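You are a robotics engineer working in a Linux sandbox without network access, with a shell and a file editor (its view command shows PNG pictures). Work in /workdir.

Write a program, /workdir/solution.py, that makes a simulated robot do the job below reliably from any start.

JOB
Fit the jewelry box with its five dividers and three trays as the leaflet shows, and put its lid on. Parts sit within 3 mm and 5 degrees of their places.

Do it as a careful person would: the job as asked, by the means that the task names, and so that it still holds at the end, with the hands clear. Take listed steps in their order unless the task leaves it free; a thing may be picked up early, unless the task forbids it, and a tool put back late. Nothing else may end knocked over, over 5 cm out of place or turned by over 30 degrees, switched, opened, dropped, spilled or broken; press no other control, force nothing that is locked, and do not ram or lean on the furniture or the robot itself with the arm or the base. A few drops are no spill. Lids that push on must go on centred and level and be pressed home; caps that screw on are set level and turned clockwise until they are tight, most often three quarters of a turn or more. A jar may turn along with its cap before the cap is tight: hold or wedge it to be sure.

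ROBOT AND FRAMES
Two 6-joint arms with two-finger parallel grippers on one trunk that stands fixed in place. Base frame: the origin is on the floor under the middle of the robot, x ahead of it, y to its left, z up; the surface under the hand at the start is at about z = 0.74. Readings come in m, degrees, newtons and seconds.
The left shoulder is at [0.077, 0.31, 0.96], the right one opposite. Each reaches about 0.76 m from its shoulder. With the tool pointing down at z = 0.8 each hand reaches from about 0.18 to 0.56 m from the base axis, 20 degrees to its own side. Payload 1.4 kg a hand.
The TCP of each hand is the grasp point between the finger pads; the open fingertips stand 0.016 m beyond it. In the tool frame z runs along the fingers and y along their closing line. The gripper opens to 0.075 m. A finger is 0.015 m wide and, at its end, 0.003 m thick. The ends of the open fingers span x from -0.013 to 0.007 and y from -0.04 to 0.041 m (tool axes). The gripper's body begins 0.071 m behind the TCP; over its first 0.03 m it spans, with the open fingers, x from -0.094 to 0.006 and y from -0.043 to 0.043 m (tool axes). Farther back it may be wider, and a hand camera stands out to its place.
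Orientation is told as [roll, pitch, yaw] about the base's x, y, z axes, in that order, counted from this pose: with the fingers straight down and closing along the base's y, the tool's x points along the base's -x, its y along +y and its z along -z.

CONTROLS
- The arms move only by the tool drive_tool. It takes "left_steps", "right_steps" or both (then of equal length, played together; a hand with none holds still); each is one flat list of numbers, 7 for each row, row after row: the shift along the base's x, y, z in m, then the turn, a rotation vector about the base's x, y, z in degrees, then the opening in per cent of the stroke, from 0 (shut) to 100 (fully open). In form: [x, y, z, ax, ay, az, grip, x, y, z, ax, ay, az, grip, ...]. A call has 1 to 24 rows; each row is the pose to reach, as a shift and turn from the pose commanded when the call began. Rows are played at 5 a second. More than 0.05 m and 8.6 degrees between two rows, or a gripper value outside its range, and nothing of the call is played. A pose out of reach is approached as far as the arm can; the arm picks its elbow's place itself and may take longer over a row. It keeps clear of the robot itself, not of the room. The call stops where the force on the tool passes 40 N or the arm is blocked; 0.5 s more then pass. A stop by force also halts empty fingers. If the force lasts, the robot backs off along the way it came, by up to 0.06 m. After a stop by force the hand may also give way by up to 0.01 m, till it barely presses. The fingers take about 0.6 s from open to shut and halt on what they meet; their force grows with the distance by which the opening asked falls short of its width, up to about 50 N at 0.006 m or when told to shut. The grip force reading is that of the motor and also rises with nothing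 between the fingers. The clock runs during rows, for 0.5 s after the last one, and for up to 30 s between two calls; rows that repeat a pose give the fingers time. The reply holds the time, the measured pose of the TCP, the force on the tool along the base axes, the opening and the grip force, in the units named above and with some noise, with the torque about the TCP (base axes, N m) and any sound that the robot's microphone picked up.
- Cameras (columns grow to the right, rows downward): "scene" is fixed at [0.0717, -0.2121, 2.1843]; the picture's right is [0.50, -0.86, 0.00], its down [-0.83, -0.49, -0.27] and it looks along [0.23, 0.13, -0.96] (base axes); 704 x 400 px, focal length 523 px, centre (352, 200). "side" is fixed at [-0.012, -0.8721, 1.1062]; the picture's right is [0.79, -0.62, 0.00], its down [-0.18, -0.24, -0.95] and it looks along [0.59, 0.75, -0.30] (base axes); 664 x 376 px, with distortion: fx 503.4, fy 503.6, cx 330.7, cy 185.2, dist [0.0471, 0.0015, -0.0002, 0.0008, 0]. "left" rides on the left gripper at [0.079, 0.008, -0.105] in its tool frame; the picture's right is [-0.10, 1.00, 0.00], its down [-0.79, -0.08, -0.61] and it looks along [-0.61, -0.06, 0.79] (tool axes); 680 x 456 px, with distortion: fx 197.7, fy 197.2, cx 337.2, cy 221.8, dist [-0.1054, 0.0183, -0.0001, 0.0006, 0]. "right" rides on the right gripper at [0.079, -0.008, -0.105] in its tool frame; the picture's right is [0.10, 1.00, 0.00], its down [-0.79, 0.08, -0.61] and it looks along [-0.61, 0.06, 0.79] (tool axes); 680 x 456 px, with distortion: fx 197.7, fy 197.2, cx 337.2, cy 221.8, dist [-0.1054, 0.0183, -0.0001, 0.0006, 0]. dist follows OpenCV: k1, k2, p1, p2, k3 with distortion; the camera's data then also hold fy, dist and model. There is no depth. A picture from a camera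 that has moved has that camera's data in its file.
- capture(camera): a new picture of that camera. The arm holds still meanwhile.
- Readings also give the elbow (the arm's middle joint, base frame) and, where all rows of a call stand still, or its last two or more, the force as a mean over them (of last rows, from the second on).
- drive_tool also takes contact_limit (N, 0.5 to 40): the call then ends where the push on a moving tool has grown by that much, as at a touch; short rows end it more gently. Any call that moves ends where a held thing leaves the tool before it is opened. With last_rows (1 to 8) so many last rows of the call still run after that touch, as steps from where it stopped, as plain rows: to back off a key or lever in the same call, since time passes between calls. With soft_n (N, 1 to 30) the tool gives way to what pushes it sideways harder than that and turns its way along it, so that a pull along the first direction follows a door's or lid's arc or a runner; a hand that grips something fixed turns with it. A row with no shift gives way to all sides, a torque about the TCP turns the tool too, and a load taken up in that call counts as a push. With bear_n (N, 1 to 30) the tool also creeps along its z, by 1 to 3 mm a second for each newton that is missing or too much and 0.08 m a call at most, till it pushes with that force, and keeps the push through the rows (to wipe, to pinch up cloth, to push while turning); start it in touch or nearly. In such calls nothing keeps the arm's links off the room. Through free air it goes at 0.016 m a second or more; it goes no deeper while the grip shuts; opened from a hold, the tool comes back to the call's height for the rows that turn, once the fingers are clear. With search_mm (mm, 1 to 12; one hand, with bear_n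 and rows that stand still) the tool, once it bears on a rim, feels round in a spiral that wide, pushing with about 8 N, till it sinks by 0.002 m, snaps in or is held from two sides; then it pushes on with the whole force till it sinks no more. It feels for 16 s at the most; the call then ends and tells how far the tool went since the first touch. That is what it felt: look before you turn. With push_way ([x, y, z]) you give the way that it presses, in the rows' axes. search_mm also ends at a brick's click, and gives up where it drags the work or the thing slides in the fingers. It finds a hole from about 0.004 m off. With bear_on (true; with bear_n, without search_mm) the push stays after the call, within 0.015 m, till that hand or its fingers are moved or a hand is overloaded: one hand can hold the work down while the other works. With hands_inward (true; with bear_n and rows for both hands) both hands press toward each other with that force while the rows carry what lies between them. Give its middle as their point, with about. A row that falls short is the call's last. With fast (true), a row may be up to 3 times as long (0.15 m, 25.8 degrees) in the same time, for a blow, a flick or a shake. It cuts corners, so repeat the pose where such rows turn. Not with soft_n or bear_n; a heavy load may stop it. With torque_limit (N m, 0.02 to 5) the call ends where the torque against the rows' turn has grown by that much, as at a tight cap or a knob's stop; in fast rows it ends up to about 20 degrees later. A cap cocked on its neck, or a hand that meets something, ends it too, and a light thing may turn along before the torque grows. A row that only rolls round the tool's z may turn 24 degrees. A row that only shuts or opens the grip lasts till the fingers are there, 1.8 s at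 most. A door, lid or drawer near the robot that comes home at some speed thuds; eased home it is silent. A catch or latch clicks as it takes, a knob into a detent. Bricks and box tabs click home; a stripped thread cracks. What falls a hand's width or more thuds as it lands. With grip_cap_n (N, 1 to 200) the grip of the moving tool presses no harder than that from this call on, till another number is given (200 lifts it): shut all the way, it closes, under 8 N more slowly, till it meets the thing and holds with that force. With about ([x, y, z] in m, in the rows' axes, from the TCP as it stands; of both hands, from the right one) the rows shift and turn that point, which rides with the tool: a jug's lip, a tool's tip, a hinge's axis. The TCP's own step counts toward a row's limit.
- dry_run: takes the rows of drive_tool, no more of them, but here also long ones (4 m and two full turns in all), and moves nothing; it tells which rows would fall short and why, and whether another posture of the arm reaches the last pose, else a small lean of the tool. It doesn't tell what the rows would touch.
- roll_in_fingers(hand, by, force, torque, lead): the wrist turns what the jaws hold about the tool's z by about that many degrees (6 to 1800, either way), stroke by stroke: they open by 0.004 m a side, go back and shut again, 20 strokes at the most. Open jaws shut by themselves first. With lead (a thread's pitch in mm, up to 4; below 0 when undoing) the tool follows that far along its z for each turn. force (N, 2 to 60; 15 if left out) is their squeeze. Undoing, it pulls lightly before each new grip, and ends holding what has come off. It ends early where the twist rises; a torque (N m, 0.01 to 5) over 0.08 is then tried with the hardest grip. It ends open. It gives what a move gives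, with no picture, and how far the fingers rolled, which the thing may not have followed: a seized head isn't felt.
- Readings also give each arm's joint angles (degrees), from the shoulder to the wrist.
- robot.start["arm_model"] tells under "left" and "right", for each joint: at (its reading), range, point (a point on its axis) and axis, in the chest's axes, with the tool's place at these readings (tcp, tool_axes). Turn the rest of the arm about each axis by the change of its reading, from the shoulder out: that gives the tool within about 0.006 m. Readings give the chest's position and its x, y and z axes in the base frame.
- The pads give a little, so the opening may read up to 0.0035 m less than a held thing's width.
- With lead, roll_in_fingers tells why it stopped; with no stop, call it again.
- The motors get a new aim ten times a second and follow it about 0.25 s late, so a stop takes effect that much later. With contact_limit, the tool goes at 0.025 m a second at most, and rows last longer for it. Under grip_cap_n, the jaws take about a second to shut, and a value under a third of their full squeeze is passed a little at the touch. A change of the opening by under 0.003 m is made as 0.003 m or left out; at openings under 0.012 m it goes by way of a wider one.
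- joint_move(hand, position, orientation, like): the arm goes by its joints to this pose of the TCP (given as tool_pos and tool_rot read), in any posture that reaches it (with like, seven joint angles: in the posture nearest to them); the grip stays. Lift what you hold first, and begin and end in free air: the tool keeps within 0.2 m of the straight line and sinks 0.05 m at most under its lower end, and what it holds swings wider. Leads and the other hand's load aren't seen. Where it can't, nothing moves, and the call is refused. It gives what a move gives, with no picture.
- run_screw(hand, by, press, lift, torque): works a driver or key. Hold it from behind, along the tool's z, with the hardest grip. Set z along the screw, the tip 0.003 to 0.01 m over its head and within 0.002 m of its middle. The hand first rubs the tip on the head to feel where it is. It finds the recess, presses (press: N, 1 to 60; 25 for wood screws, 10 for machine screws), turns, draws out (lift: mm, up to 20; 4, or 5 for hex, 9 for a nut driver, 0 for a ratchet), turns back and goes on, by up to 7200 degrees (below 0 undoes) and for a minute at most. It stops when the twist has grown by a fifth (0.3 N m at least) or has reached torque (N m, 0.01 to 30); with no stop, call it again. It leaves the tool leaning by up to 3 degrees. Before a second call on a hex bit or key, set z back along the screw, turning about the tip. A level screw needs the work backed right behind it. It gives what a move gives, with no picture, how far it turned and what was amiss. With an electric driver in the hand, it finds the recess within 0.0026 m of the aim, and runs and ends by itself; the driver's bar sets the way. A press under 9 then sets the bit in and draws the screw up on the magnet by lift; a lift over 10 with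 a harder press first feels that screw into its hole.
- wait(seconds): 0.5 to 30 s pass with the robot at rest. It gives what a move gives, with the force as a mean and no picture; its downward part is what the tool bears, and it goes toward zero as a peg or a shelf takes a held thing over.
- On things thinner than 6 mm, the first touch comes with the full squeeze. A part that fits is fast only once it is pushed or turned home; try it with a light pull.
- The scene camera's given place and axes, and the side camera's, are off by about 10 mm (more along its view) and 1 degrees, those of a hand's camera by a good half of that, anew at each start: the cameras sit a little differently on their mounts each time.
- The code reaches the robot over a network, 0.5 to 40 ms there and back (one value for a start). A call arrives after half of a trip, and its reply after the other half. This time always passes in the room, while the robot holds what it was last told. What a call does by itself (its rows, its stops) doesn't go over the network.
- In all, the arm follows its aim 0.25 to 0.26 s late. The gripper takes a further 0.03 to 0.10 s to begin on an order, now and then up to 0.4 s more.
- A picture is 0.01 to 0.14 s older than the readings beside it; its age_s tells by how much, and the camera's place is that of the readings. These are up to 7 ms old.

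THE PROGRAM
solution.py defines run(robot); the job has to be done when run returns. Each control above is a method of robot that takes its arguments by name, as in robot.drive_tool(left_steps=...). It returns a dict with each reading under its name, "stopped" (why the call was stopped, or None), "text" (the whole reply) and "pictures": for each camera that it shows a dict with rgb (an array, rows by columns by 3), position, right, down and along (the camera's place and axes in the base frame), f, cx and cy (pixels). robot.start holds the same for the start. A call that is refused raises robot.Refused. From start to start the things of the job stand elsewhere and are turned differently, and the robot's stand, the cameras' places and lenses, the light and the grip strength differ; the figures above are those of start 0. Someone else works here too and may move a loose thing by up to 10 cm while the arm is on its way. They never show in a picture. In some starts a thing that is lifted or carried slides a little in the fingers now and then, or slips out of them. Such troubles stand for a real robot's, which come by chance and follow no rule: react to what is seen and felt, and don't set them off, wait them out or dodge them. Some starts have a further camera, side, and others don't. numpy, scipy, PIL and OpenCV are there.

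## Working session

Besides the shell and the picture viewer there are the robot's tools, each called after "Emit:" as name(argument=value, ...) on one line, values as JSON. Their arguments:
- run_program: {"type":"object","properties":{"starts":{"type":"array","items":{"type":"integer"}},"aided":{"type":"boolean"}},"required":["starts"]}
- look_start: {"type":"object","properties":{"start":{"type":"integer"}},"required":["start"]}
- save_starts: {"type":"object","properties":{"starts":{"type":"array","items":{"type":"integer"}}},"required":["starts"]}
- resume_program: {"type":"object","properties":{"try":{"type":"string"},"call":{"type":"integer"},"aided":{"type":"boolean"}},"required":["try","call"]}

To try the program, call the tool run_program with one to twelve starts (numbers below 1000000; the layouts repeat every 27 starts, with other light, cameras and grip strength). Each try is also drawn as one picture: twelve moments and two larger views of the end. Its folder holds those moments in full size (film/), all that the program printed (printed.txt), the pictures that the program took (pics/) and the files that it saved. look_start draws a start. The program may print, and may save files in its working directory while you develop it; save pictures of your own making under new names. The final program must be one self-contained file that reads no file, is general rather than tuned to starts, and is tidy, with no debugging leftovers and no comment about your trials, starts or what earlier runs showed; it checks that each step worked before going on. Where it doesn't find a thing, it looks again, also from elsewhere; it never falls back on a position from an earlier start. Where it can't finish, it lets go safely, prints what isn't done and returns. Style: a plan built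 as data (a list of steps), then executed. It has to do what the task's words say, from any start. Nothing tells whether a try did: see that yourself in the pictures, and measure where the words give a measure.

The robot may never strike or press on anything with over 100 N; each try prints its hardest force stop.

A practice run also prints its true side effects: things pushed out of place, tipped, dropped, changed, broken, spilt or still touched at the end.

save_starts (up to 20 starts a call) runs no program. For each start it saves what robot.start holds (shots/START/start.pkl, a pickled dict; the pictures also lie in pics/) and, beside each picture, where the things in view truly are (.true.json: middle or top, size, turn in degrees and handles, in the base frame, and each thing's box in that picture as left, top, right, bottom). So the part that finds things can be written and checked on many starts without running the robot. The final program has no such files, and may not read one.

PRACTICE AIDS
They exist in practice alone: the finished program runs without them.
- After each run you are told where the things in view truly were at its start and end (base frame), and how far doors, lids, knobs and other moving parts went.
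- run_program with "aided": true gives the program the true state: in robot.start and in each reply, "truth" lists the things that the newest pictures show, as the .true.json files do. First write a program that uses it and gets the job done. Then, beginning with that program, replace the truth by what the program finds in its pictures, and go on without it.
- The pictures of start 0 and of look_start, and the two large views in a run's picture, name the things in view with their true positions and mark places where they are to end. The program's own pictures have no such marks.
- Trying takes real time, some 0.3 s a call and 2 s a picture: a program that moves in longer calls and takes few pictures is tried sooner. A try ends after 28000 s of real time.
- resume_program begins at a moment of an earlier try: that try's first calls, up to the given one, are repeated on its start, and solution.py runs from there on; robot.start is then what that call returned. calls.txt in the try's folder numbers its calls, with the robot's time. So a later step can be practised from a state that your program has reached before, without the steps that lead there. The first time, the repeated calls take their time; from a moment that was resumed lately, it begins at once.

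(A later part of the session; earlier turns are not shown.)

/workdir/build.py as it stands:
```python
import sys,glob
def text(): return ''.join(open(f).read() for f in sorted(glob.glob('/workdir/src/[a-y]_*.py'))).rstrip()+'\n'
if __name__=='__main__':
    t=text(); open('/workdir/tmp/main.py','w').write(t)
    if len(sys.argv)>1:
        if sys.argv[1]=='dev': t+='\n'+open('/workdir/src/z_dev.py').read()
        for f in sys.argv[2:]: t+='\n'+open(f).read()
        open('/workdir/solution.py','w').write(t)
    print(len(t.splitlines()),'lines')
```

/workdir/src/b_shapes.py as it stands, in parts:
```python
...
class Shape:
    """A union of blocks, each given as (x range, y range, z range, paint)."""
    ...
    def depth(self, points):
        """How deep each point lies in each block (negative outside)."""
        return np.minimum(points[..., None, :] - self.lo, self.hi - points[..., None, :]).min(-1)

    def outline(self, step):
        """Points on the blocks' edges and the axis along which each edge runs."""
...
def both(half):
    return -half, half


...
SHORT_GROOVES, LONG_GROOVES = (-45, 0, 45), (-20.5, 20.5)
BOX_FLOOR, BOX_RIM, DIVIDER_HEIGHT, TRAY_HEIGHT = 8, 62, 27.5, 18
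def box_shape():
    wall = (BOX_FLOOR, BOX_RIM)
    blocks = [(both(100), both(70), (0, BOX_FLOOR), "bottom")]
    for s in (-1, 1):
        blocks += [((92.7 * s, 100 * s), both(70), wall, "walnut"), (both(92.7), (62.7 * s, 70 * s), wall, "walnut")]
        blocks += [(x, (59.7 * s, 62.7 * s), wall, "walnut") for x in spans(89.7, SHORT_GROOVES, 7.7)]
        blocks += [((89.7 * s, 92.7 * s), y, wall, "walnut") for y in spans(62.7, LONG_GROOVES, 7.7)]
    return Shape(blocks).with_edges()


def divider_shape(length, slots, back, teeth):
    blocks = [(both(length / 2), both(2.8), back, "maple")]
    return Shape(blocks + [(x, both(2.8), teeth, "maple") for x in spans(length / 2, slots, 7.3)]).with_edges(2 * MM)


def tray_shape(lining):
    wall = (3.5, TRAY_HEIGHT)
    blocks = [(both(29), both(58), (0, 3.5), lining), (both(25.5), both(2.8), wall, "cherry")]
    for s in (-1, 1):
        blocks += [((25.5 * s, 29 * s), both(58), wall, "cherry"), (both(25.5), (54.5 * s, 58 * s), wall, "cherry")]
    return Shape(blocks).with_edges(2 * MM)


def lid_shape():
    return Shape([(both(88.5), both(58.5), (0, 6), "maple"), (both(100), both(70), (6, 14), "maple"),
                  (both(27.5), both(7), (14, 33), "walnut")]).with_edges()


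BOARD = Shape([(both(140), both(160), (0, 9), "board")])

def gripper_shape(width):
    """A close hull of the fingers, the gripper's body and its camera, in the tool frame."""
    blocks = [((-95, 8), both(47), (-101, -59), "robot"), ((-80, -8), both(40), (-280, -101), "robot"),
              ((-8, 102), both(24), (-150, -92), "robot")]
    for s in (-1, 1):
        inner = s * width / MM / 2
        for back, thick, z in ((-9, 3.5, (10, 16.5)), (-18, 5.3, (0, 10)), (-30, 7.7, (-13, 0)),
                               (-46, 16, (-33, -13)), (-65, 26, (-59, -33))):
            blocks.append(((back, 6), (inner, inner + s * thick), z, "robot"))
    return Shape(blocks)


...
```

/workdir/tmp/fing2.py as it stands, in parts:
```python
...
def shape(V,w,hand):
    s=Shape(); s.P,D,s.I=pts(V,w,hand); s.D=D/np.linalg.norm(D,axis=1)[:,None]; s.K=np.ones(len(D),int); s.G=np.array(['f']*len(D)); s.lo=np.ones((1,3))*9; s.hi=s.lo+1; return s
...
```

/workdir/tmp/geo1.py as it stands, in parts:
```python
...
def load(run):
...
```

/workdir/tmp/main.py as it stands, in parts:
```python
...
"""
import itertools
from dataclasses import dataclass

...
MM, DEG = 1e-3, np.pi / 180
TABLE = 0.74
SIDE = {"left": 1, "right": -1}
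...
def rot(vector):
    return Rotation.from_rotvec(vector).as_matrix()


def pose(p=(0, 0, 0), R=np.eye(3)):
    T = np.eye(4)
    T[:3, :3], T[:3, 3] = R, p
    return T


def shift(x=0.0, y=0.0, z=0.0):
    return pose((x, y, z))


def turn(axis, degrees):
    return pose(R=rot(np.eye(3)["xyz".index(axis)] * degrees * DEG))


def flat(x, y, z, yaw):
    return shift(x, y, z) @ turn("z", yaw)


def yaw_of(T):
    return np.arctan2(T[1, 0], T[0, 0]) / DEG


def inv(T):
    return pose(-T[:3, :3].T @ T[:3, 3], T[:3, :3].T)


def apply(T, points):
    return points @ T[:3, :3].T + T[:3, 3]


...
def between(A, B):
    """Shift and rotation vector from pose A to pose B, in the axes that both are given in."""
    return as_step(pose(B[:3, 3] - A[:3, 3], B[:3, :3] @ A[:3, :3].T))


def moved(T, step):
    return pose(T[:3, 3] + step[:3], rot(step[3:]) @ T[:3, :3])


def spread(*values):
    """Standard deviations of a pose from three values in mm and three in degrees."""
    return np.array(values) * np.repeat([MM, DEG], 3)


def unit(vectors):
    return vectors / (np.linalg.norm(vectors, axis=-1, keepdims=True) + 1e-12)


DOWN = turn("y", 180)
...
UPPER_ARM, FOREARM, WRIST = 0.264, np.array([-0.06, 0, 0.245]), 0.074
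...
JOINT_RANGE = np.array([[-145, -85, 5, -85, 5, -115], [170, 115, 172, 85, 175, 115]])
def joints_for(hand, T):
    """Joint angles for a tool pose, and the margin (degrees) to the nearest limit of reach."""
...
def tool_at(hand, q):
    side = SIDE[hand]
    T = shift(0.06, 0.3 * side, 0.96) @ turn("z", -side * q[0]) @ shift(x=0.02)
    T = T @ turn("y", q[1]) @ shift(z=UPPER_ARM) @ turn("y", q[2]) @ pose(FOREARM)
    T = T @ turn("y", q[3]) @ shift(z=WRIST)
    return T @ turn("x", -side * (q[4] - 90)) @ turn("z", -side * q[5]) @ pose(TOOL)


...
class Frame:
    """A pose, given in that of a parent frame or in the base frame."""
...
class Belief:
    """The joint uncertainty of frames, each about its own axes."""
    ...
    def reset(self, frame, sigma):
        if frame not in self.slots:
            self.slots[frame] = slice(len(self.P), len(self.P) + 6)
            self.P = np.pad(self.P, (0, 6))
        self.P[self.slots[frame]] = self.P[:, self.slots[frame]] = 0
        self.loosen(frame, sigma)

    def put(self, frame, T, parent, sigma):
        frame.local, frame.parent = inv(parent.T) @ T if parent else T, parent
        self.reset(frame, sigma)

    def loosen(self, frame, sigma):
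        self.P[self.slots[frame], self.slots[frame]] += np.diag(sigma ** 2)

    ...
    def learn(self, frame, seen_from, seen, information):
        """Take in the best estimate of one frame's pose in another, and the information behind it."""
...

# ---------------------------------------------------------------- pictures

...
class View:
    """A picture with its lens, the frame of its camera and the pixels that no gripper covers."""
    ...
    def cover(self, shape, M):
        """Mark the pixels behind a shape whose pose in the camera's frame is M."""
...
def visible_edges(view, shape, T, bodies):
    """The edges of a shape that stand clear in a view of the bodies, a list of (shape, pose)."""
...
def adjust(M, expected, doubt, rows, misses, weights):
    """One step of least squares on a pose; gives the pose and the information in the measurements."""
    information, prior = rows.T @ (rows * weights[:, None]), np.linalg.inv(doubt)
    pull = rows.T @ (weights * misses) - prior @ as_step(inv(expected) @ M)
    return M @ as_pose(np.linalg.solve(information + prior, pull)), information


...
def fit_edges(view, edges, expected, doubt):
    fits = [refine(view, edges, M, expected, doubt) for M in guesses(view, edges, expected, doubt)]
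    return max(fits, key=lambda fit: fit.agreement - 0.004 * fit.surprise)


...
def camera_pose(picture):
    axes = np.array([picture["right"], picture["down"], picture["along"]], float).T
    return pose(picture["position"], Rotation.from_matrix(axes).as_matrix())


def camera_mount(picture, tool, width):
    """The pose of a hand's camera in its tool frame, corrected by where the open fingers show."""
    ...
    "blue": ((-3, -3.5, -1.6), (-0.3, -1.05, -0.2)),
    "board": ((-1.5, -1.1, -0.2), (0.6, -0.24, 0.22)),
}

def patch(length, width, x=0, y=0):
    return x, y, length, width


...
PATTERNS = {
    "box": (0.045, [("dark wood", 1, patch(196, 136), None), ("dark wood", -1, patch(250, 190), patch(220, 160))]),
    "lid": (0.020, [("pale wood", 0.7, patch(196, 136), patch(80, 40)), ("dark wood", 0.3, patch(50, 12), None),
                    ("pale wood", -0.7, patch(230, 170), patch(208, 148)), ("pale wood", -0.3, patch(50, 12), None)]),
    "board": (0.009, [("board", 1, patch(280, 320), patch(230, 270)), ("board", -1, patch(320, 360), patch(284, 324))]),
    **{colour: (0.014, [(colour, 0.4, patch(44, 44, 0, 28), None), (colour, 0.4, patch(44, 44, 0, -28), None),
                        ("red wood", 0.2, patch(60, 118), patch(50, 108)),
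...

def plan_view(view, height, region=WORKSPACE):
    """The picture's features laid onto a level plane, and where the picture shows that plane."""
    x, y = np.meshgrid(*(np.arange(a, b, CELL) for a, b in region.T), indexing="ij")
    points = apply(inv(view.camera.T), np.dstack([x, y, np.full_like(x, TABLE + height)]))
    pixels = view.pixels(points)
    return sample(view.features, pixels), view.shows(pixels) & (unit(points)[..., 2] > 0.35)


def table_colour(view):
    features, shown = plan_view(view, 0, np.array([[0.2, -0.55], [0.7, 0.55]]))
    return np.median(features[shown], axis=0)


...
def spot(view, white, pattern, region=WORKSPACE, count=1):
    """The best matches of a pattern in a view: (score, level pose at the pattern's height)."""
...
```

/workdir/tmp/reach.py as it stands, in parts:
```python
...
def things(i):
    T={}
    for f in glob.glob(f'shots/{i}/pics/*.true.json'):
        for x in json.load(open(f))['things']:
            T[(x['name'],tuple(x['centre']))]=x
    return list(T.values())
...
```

```bash
cd /workdir; python - <<'E'
s=open('src/d_spot.py').read()
s=s.replace('''    "board": ((-1.5, -1.1, -0.2), (0.6, -0.24, 0.22)),
''','''    "board": ((-1.5, -1.1, -0.2), (0.6, -0.26, 0.22)),
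    "table": ((-1.5, -0.22, -0.2), (0.6, 0.2, 0.2)),
    "wood": ((-4, 0.35, -2.5), (1.5, 3.5, 0.5)),
''')
s=s.replace('''    "box": (0.045, [("dark wood", 1, patch(196, 136), None), ("dark wood", -1, patch(250, 190), patch(220, 160))]),
''','''    "box": (0.035, [("dark wood", 0.5, patch(204, 144), patch(180, 120)), ("wood", 0.5, patch(180, 120), None),
                    ("dark wood", -0.9, patch(250, 190), patch(208, 148))]),
''')
s=s.replace('''    "board": (0.009, [("board", 1, patch(280, 320), patch(230, 270)), ("board", -1, patch(320, 360), patch(284, 324))]),
''','''    "board": (0.009, [("board", 1, patch(280, 320), patch(230, 270)), ("table", -1, patch(280, 320), patch(230, 270)),
                      ("board", -1, patch(320, 360), patch(282, 322))]),
''')
open('src/d_spot.py','w').write(s)
E
cat > src/e_things.py <<'E'
# ---------------------------------------------------------------- the things of the job

@dataclass(frozen=True)
class Kind:
    name: str
    shape: Shape
    stand: float    # height of its foot above the table at the start (mm)
    slack: tuple    # doubt of that height (mm) and of its tilt about x and y (degrees)
    grips: tuple = ()   # fingertip point x, y, z (mm), the tool's yaw, the width held (mm), reluctance
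    pitch: float = 0    # the forward lean of the tool that suits it best
    ledges: tuple = ()  # heights over its place (mm) at which it can catch on the way in


TRAY_GRIPS = ((0, 0, 8, 0, 5.6, 0), *((0, y, 8, 0, 3.5, 3) for y in both(56.25)),
              *((x, y, 8, 90, 3.5, 3) for x in both(27.25) for y in both(28)))
BOX_GRIPS = (*((0, y, 42, 0, 10.3, 0) for y in both(64.85)), *((x, 0, 42, 90, 10.3, 0) for x in both(94.85)))
KINDS = {kind.name: kind for kind in (
    Kind("box", box_shape(), 0, (0.5, 0.15, 0.15), BOX_GRIPS, 10),
    Kind("board", BOARD, 0, (0.5, 0.15, 0.15)),
    Kind("long", divider_shape(183, SHORT_GROOVES, (0, 13.2), (13.2, DIVIDER_HEIGHT)), 9, (0.5, 3, 0.3),
         ((0, 0, 9, 0, 5.6, 0),), 0, (54,)),
    Kind("short", divider_shape(122.6, LONG_GROOVES, (14.3, DIVIDER_HEIGHT), (0, 14.3)), 9, (0.5, 3, 0.3),
         ((0, 0, 12, 0, 5.6, 0),), 0, (54, 27.5, 13.2)),
    *(Kind(colour, tray_shape(colour), 5, (4, 4, 6), TRAY_GRIPS, 10, (26.5, 18))
      for colour in ("red", "green", "blue")),
    Kind("lid", lid_shape(), 6, (4, 2.5, 3), ((0, 0, 19, 0, 14, 0), (0, 0, 19, 90, 55, 2)), 15, (6,)),
)}
COUNTS = {"box": 1, "board": 2, "long": 2, "short": 3, "red": 1, "green": 1, "blue": 1, "lid": 1}


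class Thing(Frame):
    """Its parent is None while it lies loose, a tool frame while held, and the box once it is put in."""

    def __init__(self, kind):
        super().__init__()
        self.kind, self.shape = kind, kind.shape
        self.located = False
        self.place = None


@dataclass
class Grasp:
    arm: "Arm"
    tool: np.ndarray    # the tool's pose in the thing's frame once it is held
    width: float
    roll: float         # how far the tool leans sideways from that pose while it takes the thing
    cost: float

    def taking(self, T):
        tips = shift(z=10 * MM)
        return T @ self.tool @ tips @ turn("x", self.roll) @ inv(tips)

    def opening(self, extra):
        return min(self.width + extra * MM, STROKE)


def grip_pose(x, y, z, yaw, pitch):
    z += 8 * abs(np.sin(pitch * DEG))
    return flat(x * MM, y * MM, z * MM, yaw) @ turn("y", -pitch) @ DOWN @ shift(3 * MM, 0, -16 * MM)


def footprint(shape, T, step=0.012):
    """Points round the foot of a shape's bounding box."""
    (x0, y0, _), (x1, y1, _) = shape.bounds
    corners = np.array([[x0, y0, 0], [x1, y0, 0], [x1, y1, 0], [x0, y1, 0], [x0, y0, 0]])
    sides = [np.linspace(a, b, int(np.linalg.norm(b - a) / step) + 2) for a, b in zip(corners, corners[1:])]
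    return apply(T, np.concatenate(sides + [np.zeros((1, 3))]))


def gap(shape, T, points):
    """The least level distance of points from a shape's bounding box (negative inside)."""
    return (abs(apply(inv(T), points)[:, :2]) - shape.bounds[1, :2]).max(1).min()


E
cat > src/f_arm.py <<'E'
# ---------------------------------------------------------------- the arms

STROKE = 0.075
PLAY = np.array([0.14, 0.18, 0.17, 0.55, 0.55, 0.55])      # how far friction keeps each joint behind its aim
FINE = np.array([0.05, 0.06, 0.08, 0.12, 0.15, 0.2])        # joint errors not worth correcting
CARRY_HEIGHT = TABLE + 0.085
GRIPPER_BALLS = np.array([(-44, 0, -190, 45), (-44, 0, -130, 50), (-50, 0, -85, 62), (-5, 0, -85, 50), (40, 0, -120, 30),
                          (82, 0, -112, 32), (-15, 0, -40, 42), (-3, 0, 0, 22)]) * MM


class Trouble(Exception):
    """A step did not work out."""


def arm_balls(hand, T):
    """Balls (x, y, z, radius) that enclose an arm whose tool is at T."""
    q = joints_for(hand, T)[0]
    shoulder = shift(0.06, 0.3 * SIDE[hand], 0.96) @ turn("z", -SIDE[hand] * q[0]) @ shift(x=0.02) @ turn("y", q[1])
    forearm = shoulder @ shift(z=UPPER_ARM) @ turn("y", q[2])
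    centres = apply(forearm, np.linspace([-0.03, 0, 0], FOREARM, 6))
    return np.r_[np.c_[centres, np.full(6, 0.05)], np.c_[apply(T, GRIPPER_BALLS[:, :3]), GRIPPER_BALLS[:, 3]]]


def ball_gap(a, b):
    return (np.linalg.norm(a[:, None, :3] - b[:, :3], axis=2) - a[:, None, 3] - b[:, 3]).min()


class Arm:
    """One arm. Poses are true ones; `read` and `aim` are those of its motors."""

    def __init__(self, robot, hand, belief):
        self.robot, self.hand, self.belief = robot, hand, belief
        self.read = self.aim = self.reading(robot.start)
        self.width = self.opening = robot.start[f"{hand}_gripper_width"]
        self.error = Frame(pose(self.read[:3, 3]))
        self.tool = Frame(pose(R=self.read[:3, :3]), self.error)
        self.camera = Frame(parent=self.tool)
        self.sag = np.zeros(6)
        self.held = self.view = self.white = None
        belief.reset(self.error, spread(5, 5, 3, 2.2, 2.2, 3))

    def reading(self, reply):
        R = Rotation.from_euler("xyz", reply[f"{self.hand}_tool_rot"], degrees=True).as_matrix()
        return pose(reply[f"{self.hand}_tool_pos"], R @ DOWN[:3, :3])

    def take_in(self, reply):
        read = self.reading(reply)
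        step = between(self.read, read)
        way = np.linalg.norm(step[:3]) / 0.2 + np.linalg.norm(step[3:]) / (80 * DEG)
        self.belief.loosen(self.error, spread(2, 2, 1.5, 0.5, 0.5, 0.4) * np.sqrt(min(way, 2) + 0.01))
        self.error.local = pose(self.error.local[:3, 3] + step[:3], self.error.local[:3, :3])
        self.read, self.tool.local, self.width = read, pose(R=read[:3, :3]), reply[f"{self.hand}_gripper_width"]

    def as_read(self, T):
        return pose(T[:3, 3] - self.error.local[:3, 3] + self.read[:3, 3], self.error.local[:3, :3].T @ T[:3, :3])

    def joints(self, T):
        return joints_for(self.hand, self.as_read(T))[0]

    def margin(self, *poses):
        return min(joints_for(self.hand, self.as_read(T))[1] for T in poses)

    def play(self, aims, **options):
        """Drive through poses of the motors."""
        for first in range(0, len(aims), 24):
            part = aims[first:first + 24]
            rows = [[*between(self.aim, T) / np.repeat([1, DEG], 3), 100 * min(self.opening / STROKE, 1)] for T in part]
            reply = self.robot.drive_tool(**{f"{self.hand}_steps": [float(v) for v in np.ravel(rows)]}, **options)
            self.take_in(reply)
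            self.aim = part[-1]
            if reply["stopped"] or "out of reach" in reply["text"]:
                self.aim = self.read
                raise Trouble(f"the {self.hand} arm stopped: {reply['stopped'] or 'out of reach'}")

    def set_opening(self, opening, **options):
        self.opening = opening
        self.play([self.aim] * 3, **options)

    def sweep(self, T, pace=1.0):
        """Poses of the motors on the way to T by the joints, kept as high as its ends or the carrying height."""
        start, end = joints_for(self.hand, self.aim)[0], self.joints(T)
        fine = [tool_at(self.hand, q) for q in np.linspace(start, end, 12)]
        steps = np.array([between(a, b) for a, b in zip(fine, fine[1:])])
        rows = 11 * max(np.linalg.norm(steps[:, :3], axis=1).max() / 0.04, np.linalg.norm(steps[:, 3:], axis=1).max() / 0.13)
        times = np.linspace(0, 1, int(1.35 * rows / pace) + 3)[1:]
        times = times - 0.3 * np.sin(2 * np.pi * times) / (2 * np.pi)
        poses = [tool_at(self.hand, start + t * (end - start)) for t in times]
        floor = min(CARRY_HEIGHT, self.lowest(self.aim), self.lowest(poses[-1]))
        return [shift(z=max(0, floor - self.lowest(P))) @ P for P in poses]

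    def lowest(self, T):
        points = gripper_shape(self.width).lo[3:] if self.held is None else apply(self.held.local, self.held.shape.corners)
        return apply(T, np.r_[points * (self.held is not None), [[0, 0, 0.017], [0.09, 0, -0.09]]])[:, 2].min()

    def glide(self, T, step=0.012):
        """Go straight to T."""
        self.follow(self.line(self.tool.T, T, step))

    @staticmethod
    def line(A, B, step):
        way = between(A, B)
        count = int(max(np.linalg.norm(way[:3]) / step, np.linalg.norm(way[3:]) / (4 * DEG))) + 1
        return [moved(A, way * k / count) for k in range(1, count + 1)]

    def follow(self, poses, rest=1):
        """Go through poses, each joint aimed ahead by as much as friction will hold it back."""
        now, aims = joints_for(self.hand, self.read)[0], []
        for T in poses:
            q, margin = joints_for(self.hand, self.as_read(T))
            if margin < -1.5:
                raise Trouble(f"a pose is out of the {self.hand} arm's reach")
            moving = abs(q - now) > FINE
            lead = np.where(moving, np.sign(q - now) * PLAY, 0)
            now = np.where(moving, q, now)
            aims.append(tool_at(self.hand, np.clip(now + lead + self.sag, *JOINT_RANGE)))
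        start = self.aim
        rows = [P for A, B in zip([start] + aims, aims) for P in self.line(A, B, 0.04)]
        self.play(rows + rows[-1:] * rest)

    def feel_sag(self):
        """In free air, what the joints lag by beyond their friction comes from the load."""
        lag = joints_for(self.hand, self.aim)[0] - joints_for(self.hand, self.read)[0] - self.sag
        self.sag += 0.8 * (lag - np.clip(lag, -PLAY, PLAY))

    def settle(self, T, within=1.0 * MM, reach=0.05, rounds=5):
        """Go to T in free air and correct by the readings till points within reach of the TCP are level with it."""
        for _ in range(rounds):
            self.glide(T)
            self.feel_sag()
            miss = between(self.tool.T, T)
            if np.linalg.norm(miss[:2]) + abs(miss[5]) * reach < within and abs(miss[2]) < 1.5 * within:
                break


E
cat > src/g_cell.py <<'E'
# ---------------------------------------------------------------- seeing and planning

def park_pose(hand):
    return flat(0.24, 0.5 * SIDE[hand], 0.97, 20 * SIDE[hand]) @ turn("y", -10) @ DOWN


class Cell:
    """The robot and what it knows of the table."""

    def __init__(self, robot):
        self.robot, self.belief = robot, Belief()
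        self.arms = [Arm(robot, hand, self.belief) for hand in SIDE]
        self.things = [Thing(KINDS[name]) for name, count in COUNTS.items() for _ in range(count)]
        self.box = self.things[0]
        self.scene = Frame(camera_pose(robot.start["pictures"]["scene"]))
        self.belief.reset(self.scene, spread(10, 10, 20, 1, 1, 1))

    def other(self, arm):
        return self.arms[arm is self.arms[0]]

    def of_kind(self, *names):
        return [thing for thing in self.things if thing.kind.name in names]

    def loose(self, *names):
        return [thing for thing in self.of_kind(*names or KINDS) if thing.located and thing.parent is None]

    def bodies(self, but=None):
        return [(thing.shape, thing.T) for thing in self.things if thing.located and thing is not but]

    # -- pictures

    def picture(self, camera):
        return self.robot.capture(camera=camera)["pictures"][camera]

    def calibrate(self, arm):
        picture = self.robot.start["pictures"][arm.hand]
        for attempt in range(4):
            arm.camera.local, agreement = camera_mount(picture, arm.read, arm.width)
            arm.view = self.hand_view(arm, picture)
            arm.white = table_colour(arm.view)
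            if agreement > 0.6:
                return
            self.travel(arm, flat(0.28, 0.25 * SIDE[arm.hand], 0.88, -20 * attempt * SIDE[arm.hand]) @ DOWN)
            picture = self.picture(arm.hand)
        raise Trouble(f"the {arm.hand} camera does not show its fingers")

    def hand_view(self, arm, picture):
        view = View(picture, arm.camera)
        view.cover(gripper_shape(arm.width, with_camera=False), inv(arm.camera.local))
        return view

    def match(self, view, arm, thing):
        """Fit a thing's edges in a hand's view: True if it is there, False if not, None if too little would show."""
        other = self.other(arm)
        bodies = self.bodies() + [(gripper_shape(other.width), other.tool.T)]
        for _ in range(2):
            edges = visible_edges(view, thing.shape, thing.T, bodies)
            if len(edges.points) < 24:
                return None
            expected, doubt = inv(view.camera.T) @ thing.T, self.belief.doubt(thing, view.camera)
            fit = fit_edges(view, edges, expected, doubt)
            if fit.agreement < 0.55 or fit.surprise > 40:
                return False
            self.belief.learn(thing, view.camera, fit.M, fit.information)
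            if np.linalg.norm(fit.M[:3, 3] - expected[:3, 3]) < 4 * MM:
                break
            bodies = self.bodies() + [(gripper_shape(other.width), other.tool.T)]
        return True

    def look(self, arm, *things):
        """Take a picture with a hand's camera and fit the things in it, in their order."""
        arm.view = self.hand_view(arm, self.picture(arm.hand))
        return {thing: self.match(arm.view, arm, thing) for thing in things}

    def sight(self, view, thing, T):
        """Take in the match of a thing's pattern at the pose T."""
        kind = thing.kind
        height = T[2, 3] - TABLE - kind.stand * MM
        yaw = yaw_of(T) if not thing.located else yaw_of(thing.T) + (yaw_of(T) - yaw_of(thing.T) + 90) % 180 - 90
        seen = flat(*T[:2, 3], TABLE + kind.stand * MM, yaw if kind.name != "box" else yaw % 180 - 180)
        miss = between(thing.T, seen)
        if not thing.located or np.linalg.norm(miss[:2]) > 10 * MM or abs(miss[5]) > 6 * DEG:
            self.belief.put(thing, seen, None, spread(100, 100, *kind.slack, 30))
        else:
            self.belief.loosen(thing, spread(3, 3, 0, 0, 0, 2))
        thing.located = True
        ends = np.array([[-0.06, 0, height], [0.06, 0, height]])
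        target = view.pixels(apply(inv(view.camera.T) @ seen, ends))
        M = expected = inv(view.camera.T) @ thing.T
        sigma = (6 if kind.name in ("box", "board") else 2.5) * MM * view.focal[0] / M[2, 3]
        for _ in range(3):
            pixels, motion = view.motion(M, ends)
            M, information = adjust(M, expected, self.belief.doubt(thing, view.camera), motion.reshape(4, 6),
                                    (target - pixels).ravel(), np.full(4, sigma ** -2))
        self.belief.learn(thing, view.camera, M, information)

    def scan(self, view, white, things):
        """Find loose things by their patterns; gives those that were not found."""
        missing, taken = [], []
        for name in COUNTS:
            wanted = [thing for thing in things if thing.kind.name == name]
            found = spot(view, white, PATTERNS[name], count=len(wanted) + 3) if wanted else []
            found = [T for score, T in found if score > ENOUGH.get(name, 0.55) and self.is_clear(name, T, taken)]
            found = found[:len(wanted)]
            taken += [(name, T) for T in found]
            while found:
                thing, k = min(itertools.product(wanted, range(len(found))), key=lambda pair: (
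                    np.linalg.norm(pair[0].T[:2, 3] - found[pair[1]][:2, 3]) if pair[0].located else 1))
                self.sight(view, thing, found.pop(k))
                wanted.remove(thing)
            missing += wanted
        return missing

    def is_clear(self, name, T, taken):
        """Whether a match is not just a part of something else."""
        if name in ("box", "board"):
            return True
        others = [(KINDS[other].shape, S) for other, S in taken if other == "long" and name == "short"]
        others += [(self.box.shape, self.box.T)] * self.box.located
        return all(gap(shape, S, T[None, :3, 3]) > 8 * MM for shape, S in others)

    def survey(self):
        """Find all loose things from above, and with the hands' cameras those that do not show there."""
        for arm in self.arms:
            self.park(arm)
        view = View(self.picture("scene"), self.scene)
        missing = self.scan(view, table_colour(view), [thing for thing in self.things if thing.parent is None])
        for (x, y), arm in itertools.product(((0.36, 0.3), (0.36, 0.05), (0.3, 0.48)), self.arms):
            if missing and arm.held is None:
                self.travel(arm, flat(x, y * SIDE[arm.hand], 0.98, 0) @ turn("y", -10) @ DOWN)
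                self.look(arm, *(thing for thing in self.loose("box", "lid") if thing not in missing))
                missing = self.scan(arm.view, arm.white, missing)
                self.park(arm)
        for thing in missing:
            thing.located = False

    # -- ways through the air

    def travel(self, arm, T):
        poses, other = arm.sweep(T, 0.7 if arm.held else 1), self.other(arm)
        if min(ball_gap(arm_balls(arm.hand, P), arm_balls(other.hand, other.read)) for P in poses) < 0.02:
            self.park(other)
        arm.play(poses + poses[-1:])

    def rise(self, arm, height=CARRY_HEIGHT, way=(0, 0, 1)):
        """Raise the hand and what it holds above a height, drawing it in where the reach asks for that."""
        up = height - arm.lowest(arm.tool.T)
        if up > 2 * MM:
            T = pose(np.divide(way, way[2]) * up) @ arm.tool.T
            inward = unit([0.06, 0.3 * SIDE[arm.hand], T[2, 3]] - T[:3, 3])
            options = [pose(inward * back) @ T for back in np.arange(0, 0.12, 0.005)]
            arm.glide(next((P for P in options if arm.margin(P) > 2), T), 0.02)

    def park(self, arm):
        if np.linalg.norm(arm.tool.T[:3, 3] - park_pose(arm.hand)[:3, 3]) > 0.05:
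            self.rise(arm)
            poses = arm.sweep(park_pose(arm.hand))
            arm.play(poses + poses[-1:])

    # -- grasps

    def room(self, T, width, but):
        """The least distance of a gripper at T from the table and from all things but one."""
        points = apply(T, gripper_points(round(width, 3)))
        gaps = [-shape.depth(apply(inv(S), points)).max() for shape, S in self.bodies(but)
                if np.linalg.norm(S[:2, 3] - T[:2, 3]) < 0.35]
        return min(gaps + [points[:, 2].min() - TABLE])

    def strain(self, arm, poses):
        """The cost of working at poses near the end of an arm's reach."""
        margin = arm.margin(*poses)
        return np.inf if margin < 2 else max(0, 9 - margin) ** 2 / 12

    def holds(self, kind):
        """The ways to hold a kind of thing: (tool pose in its frame, width, cost)."""
        for (x, y, z, yaw, width, cost), flip, pitch in itertools.product(kind.grips, (0, 180), range(0, 41, 5)):
            yield grip_pose(x, y, z, yaw + flip, pitch), width * MM, cost + ((pitch - kind.pitch) / 15) ** 2

    def grasps(self, thing, T, arms):
        """The grasps that reach a thing at the pose T, cheapest first."""
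        found = []
        for arm, (tool, width, cost) in itertools.product(arms, self.holds(thing.kind)):
            options = []
            for roll in ROLLS.get(thing.kind.name, (0, -4, 4, -8, 8)):
                grasp = Grasp(arm, tool, width, roll, cost + (roll / 6) ** 2)
                P = grasp.taking(T)
                grasp.cost += self.strain(arm, [P, P @ shift(z=-0.06)])
                options.append(grasp)
                if grasp.cost <= cost:
                    break
            found.append(min(options, key=lambda option: option.cost))
        return sorted((grasp for grasp in found if grasp.cost < np.inf), key=lambda grasp: grasp.cost)

    def can_take(self, thing, T, grasp):
        return all(self.room(grasp.taking(T) @ shift(z=-back), grasp.opening(16), thing) > 1.5 * MM for back in (0, 0.03))

    def putting(self, arm, tool, goal, rise):
        """The cheaper of the two ways round to hold a thing at a goal: (cost, half turn)."""
        options = [(goal @ half @ tool, half) for half in (np.eye(4), turn("z", 180))]
        return min(((self.strain(arm, [P, shift(z=rise) @ P]), half) for P, half in options), key=lambda o: o[0])

    def transfer(self, thing, T, goal):
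        """The best grasp by which a thing at T can be put into the box at a goal, or None."""
        best, least = None, np.inf
        for grasp in self.grasps(thing, T, self.arms):
            if grasp.cost < least:
                cost, half = self.putting(grasp.arm, grasp.tool, goal, hover_height(thing.kind))
                if (grasp.cost + cost < least and self.can_take(thing, T, grasp)
                        and self.room(goal @ half @ grasp.tool, grasp.opening(8), thing) > 0):
                    best, least = grasp, grasp.cost + cost
        if best:
            best.cost = least
        return best


def hover_height(kind):
    return (kind.ledges[0] + 25) * MM


E
python - <<'E'
s=open('/workdir/src/b_shapes.py').read()
s=s.replace('''def gripper_shape(width):
    """A close hull of the fingers, the gripper's body and its camera, in the tool frame."""
    blocks = [((-95, 8), both(47), (-101, -59), "robot"), ((-80, -8), both(40), (-280, -101), "robot"),
              ((-8, 102), both(24), (-150, -92), "robot")]
''','''def gripper_shape(width, with_camera=True):
    """A close hull of the fingers, the gripper's body and its camera, in the tool frame."""
    blocks = [((-95, 8), both(47), (-101, -59), "robot"), ((-80, -8), both(40), (-280, -101), "robot")]
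    blocks += [((-8, 102), both(24), (-150, -92), "robot")] * with_camera
''')
s=s.replace('''    return Shape(blocks)


# A finger''','''    return Shape(blocks)


@functools.cache
def gripper_points(width):
    return gripper_shape(width).outline(12 * MM)[0]


# A finger''')
open('/workdir/src/b_shapes.py','w').write(s)
s=open('/workdir/src/a_geometry.py').read()
s=s.replace('import itertools\n','import functools\nimport itertools\n')
s=s.replace('''def turn(axis, degrees):
    return pose(R=rot(np.eye(3)["xyz".index(axis)] * degrees * DEG))
''','''def turn(axis, degrees):
    i, j = {"x": (1, 2), "y": (2, 0), "z": (0, 1)}[axis]
    T = np.eye(4)
    T[i, i] = T[j, j] = np.cos(degrees * DEG)
    T[j, i] = np.sin(degrees * DEG)
    T[i, j] = -T[j, i]
    return T
''')
open('/workdir/src/a_geometry.py','w').write(s)
s=open('/workdir/src/f_arm.py').read()
a=s.index('    def lowest'); b=s.index('    def glide')
s=s[:a]+'''    def lowest(self, T):
        """The height of the lowest point of the gripper and of what it holds, with the tool at T."""
        points = np.array([(0, -self.width / 2, 0.017), (0, self.width / 2, 0.017), (0.1, 0, -0.092)])
        if self.held:
            points = np.r_[points, apply(self.held.local, self.held.shape.corners)]
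        return apply(T, points)[:, 2].min()

'''+s[b:]
open('/workdir/src/f_arm.py','w').write(s)
s=open('/workdir/src/e_things.py').read()
s=s.replace('''

class Thing(Frame):''','''ROLLS = dict.fromkeys(("long", "short"), (0, *(side * roll for roll in range(3, 25, 3) for side in (-1, 1))))


class Thing(Frame):''')
open('/workdir/src/e_things.py','w').write(s)
s=open('/workdir/src/d_spot.py').read()
s=s.replace('''

def plan_view''','''ENOUGH = {"board": 0.2, "lid": 0.48, "long": 0.5, "short": 0.62}


def plan_view''')
open('/workdir/src/d_spot.py','w').write(s)
E
python build.py; cat > tmp/fake.py <<'E'
import sys,pickle,time; sys.path.insert(0,'tmp')
from main import *
from reach import things
np.set_printoptions(precision=3,suppress=True,linewidth=170)
NAMES={'box':'jewelry box','lid':'jewelry box lid','red':'red-lined tray','green':'green-lined tray','blue':'blue-lined tray','long':'long divider','short':'short divider','board':'board'}
class R: pass
def cell(i,cls=Cell):
    r=R(); r.start=pickle.load(open(f'shots/{i}/start.pkl','rb')); c=cls(r); T=things(i)
    for k in COUNTS:
        for t,x in zip(c.of_kind(k),sorted([x for x in T if x['name'].endswith(NAMES[k])],key=lambda x:x['centre'][0])):
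            yaw=x.get('yaw',0)
            if k=='board' and x['size'][0]>x['size'][1]: yaw+=90
            t.local=flat(*x['centre'][:2],TABLE+t.kind.stand*MM+(0.004 if k in('red','green','blue','lid') else 0),yaw); t.located=True
    return c
E
cat > tmp/t_plan.py <<'E'
from fake import *
print([x for x in things(0) if 'board' in x['name']])
PL={'long':flat(0,-.0205,.008,0),'short':flat(.045,0,.008,90),'red':flat(-.06,0,.0355,0),'green':flat(0,0,.0355,0),'blue':flat(.06,0,.0355,0),'lid':flat(0,0,.056,0)}
t0=time.time()
for i in range(27):
    c=cell(i); c.box.local=flat(.39,.04,.74,-90); out=f'{i:2d} '
    for t in c.things:
        if t.kind.name in PL and t.located:
            g=c.transfer(t,t.T,c.box.T@PL[t.kind.name]); tag=''
            if g is None: g=next((g for g in c.grasps(t,t.T,c.arms) if c.can_take(t,t.T,g)),None); tag='RELAY'
            out+=f' {t.kind.name[0]}:'+('NONE' if g is None else '%s%s%.0f/%d(%.0f)'%(tag,g.arm.hand[0].upper(),np.degrees(np.arccos(-g.tool[2,2])),g.roll,g.cost))
    print(out)
print(time.time()-t0)
E
cd /workdir; PYTHONPATH=tmp python tmp/t_plan.py
```

```text
1050 linesTraceback (most recent call last):
  File "/workdir/tmp/t_plan.py", line 1, in <module>
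    from fake import *
  File "/workdir/tmp/fake.py", line 2, in <module>
    from main import *
  File "/workdir/tmp/main.py", line 11, in <module>
    import cv2
ModuleNotFoundError: No module named 'cv2'
```

```bash
cd /workdir; python tmp/t_plan.py
```

```text
[{'name': 'tray board', 'centre': [0.52, -0.313, 0.744], 'size': [0.28, 0.32, 0.009], 'yaw': -87.0, 'tilt': 0, 'foot_top_z': [0.74, 0.749], 'box': [-22, 188, 163, 278]}, {'name': 'divider board', 'centre': [0.533, 0.314, 0.749], 'size': [0.28, 0.32, 0.019], 'yaw': -97.0, 'tilt': 0, 'foot_top_z': [0.74, 0.759], 'box': [221, 182, 356, 288]}]
 0  l:L0/0(0) l:L0/-6(1) s:L0/0(0) s:L0/0(0) s:L0/0(0) r:R15/0(0) g:R10/0(0) b:R10/0(0) l:R25/4(1)
 1  l:L0/-6(1) l:L0/-15(6) s:L0/0(0) s:L0/0(0) s:L0/0(0) r:R15/0(0) g:L40/0(7) b:R10/0(0) l:R40/0(5)
 2  l:L35/0(5) l:L35/0(5) s:L0/0(0) s:L0/0(0) s:L0/0(0) r:L5/0(3) g:L10/0(0) b:R15/0(0) l:R15/0(0)
 3  l:L0/0(0) l:L0/-3(0) s:L0/0(0) s:L0/0(0) s:L0/0(0) r:R15/0(0) g:R10/0(0) b:R10/0(0) l:R15/0(0)
 4  l:L0/0(0) l:L0/-6(1) s:L0/0(0) s:L0/0(0) s:L0/0(0) r:R15/0(0) g:L10/0(0) b:R10/0(0) l:R25/4(1)
 5  l:L0/0(0) l:L0/-6(1) s:L0/0(0) s:L0/0(0) s:L0/0(0) r:R15/0(0) g:R10/0(0) b:R10/0(0) l:R25/0(1)
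 6  l:L0/0(0) l:L0/-6(1) s:L0/0(0) s:L0/0(0) s:L0/0(0) r:R15/0(0) g:R10/0(0) b:R10/0(0) l:R35/4(2)
 7  l:L0/-6(1) l:L0/-15(8) s:L0/0(0) s:L0/0(0) s:L0/0(0) r:R15/0(0) g:L10/0(0) b:R10/0(0) l:NONE
 8  l:L0/-9(2) l:L0/-18(9) s:L0/0(0) s:L0/0(0) s:L0/0(0) r:R15/0(0) g:R20/0(3) b:R10/0(0) l:R20/8(2)
 9  l:L0/0(0) l:L5/6(2) s:L0/0(0) s:L0/0(0) s:L0/0(0) r:R15/0(0) g:R10/0(0) b:L10/0(0) l:R25/0(1)
10  l:L0/0(0) l:L0/-6(1) s:L0/0(0) s:L0/0(0) s:L0/0(0) r:R15/0(0) g:L10/0(3) b:R10/0(0) l:R25/0(2)
11  l:L0/0(0) l:L0/-9(2) s:L0/0(0) s:L0/0(0) s:L0/0(0) r:R15/0(0) g:L10/0(0) b:R10/0(0) l:R20/0(2)
12  l:L0/0(0) l:L0/-9(2) s:L0/0(0) s:L0/0(0) s:L0/0(0) r:R15/0(0) g:L10/0(0) b:R10/0(0) l:R15/0(0)
13  l:L0/0(0) l:L0/-6(1) s:L0/0(0) s:L0/0(0) s:L0/0(0) r:R15/0(0) g:R20/0(1) b:R10/0(0) l:R35/0(2)
14  l:L0/0(0) l:L0/-6(1) s:L0/0(0) s:L0/0(0) s:L0/0(0) r:R15/0(0) g:R10/0(0) b:R10/0(0) l:R25/0(0)
15  l:L0/-6(1) l:L0/-15(8) s:L0/0(0) s:L0/0(0) s:L0/0(0) r:R15/0(0) g:R10/0(0) b:R10/0(0) l:R35/0(2)
16  l:L0/0(0) l:L0/3(0) s:L0/0(0) s:L0/0(0) s:L0/0(0) r:R15/0(0) g:L10/0(0) b:R10/0(0) l:R35/0(2)
17  l:L0/0(0) l:L0/-6(1) s:L0/0(0) s:L0/0(0) s:L0/0(0) r:R15/0(0) g:L10/0(0) b:R20/0(0) l:R35/0(4)
18  l:L0/0(0) l:L0/-9(2) s:L0/0(0) s:L0/0(0) s:L0/0(0) r:R15/0(0) g:L15/0(0) b:R10/0(0) l:R30/0(3)
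19  l:L0/0(0) l:L0/3(0) s:L0/0(0) s:L0/0(0) s:L0/0(0) r:R15/0(0) g:R10/0(0) b:R10/0(0) l:R15/-4(0)
20  l:L0/0(0) l:L0/-6(1) s:L0/0(0) s:L0/0(0) s:L0/0(0) r:R15/0(0) g:L40/0(4) b:R10/0(0) l:R30/0(3)
21  l:L0/0(0) l:L0/-3(0) s:L0/0(0) s:L0/0(0) s:L0/0(0) r:R15/0(0) g:L10/0(0) b:R10/0(0) l:R15/-8(2)
22  l:L0/0(0) l:L0/-9(2) s:L5/0(0) s:L5/0(0) s:L5/0(0) r:R15/0(0) g:L10/0(3) b:R10/0(0) l:R40/-4(3)
23  l:L0/0(0) l:L0/6(1) s:L0/0(0) s:L0/0(0) s:L0/0(0) r:R25/8(3) g:R10/0(0) b:R10/0(0) l:R25/0(2)
24  l:L0/0(0) l:L0/-3(0) s:L0/0(0) s:L0/0(0) s:L0/0(0) r:R15/0(0) g:R10/0(0) b:R10/0(0) l:R15/0(0)
25  l:L0/-9(2) l:L0/-18(12) s:RELAYL0/0(0) s:RELAYL0/0(0) s:RELAYL0/0(0) r:R15/0(0) g:L10/0(3) b:R10/0(0) l:R40/0(3)
26  l:L0/-3(0) l:L0/-12(4) s:L0/0(0) s:L0/0(0) s:L0/0(0) r:R15/0(0) g:L10/0(3) b:L35/0(3) l:R30/0(1)
19.899001598358154
```

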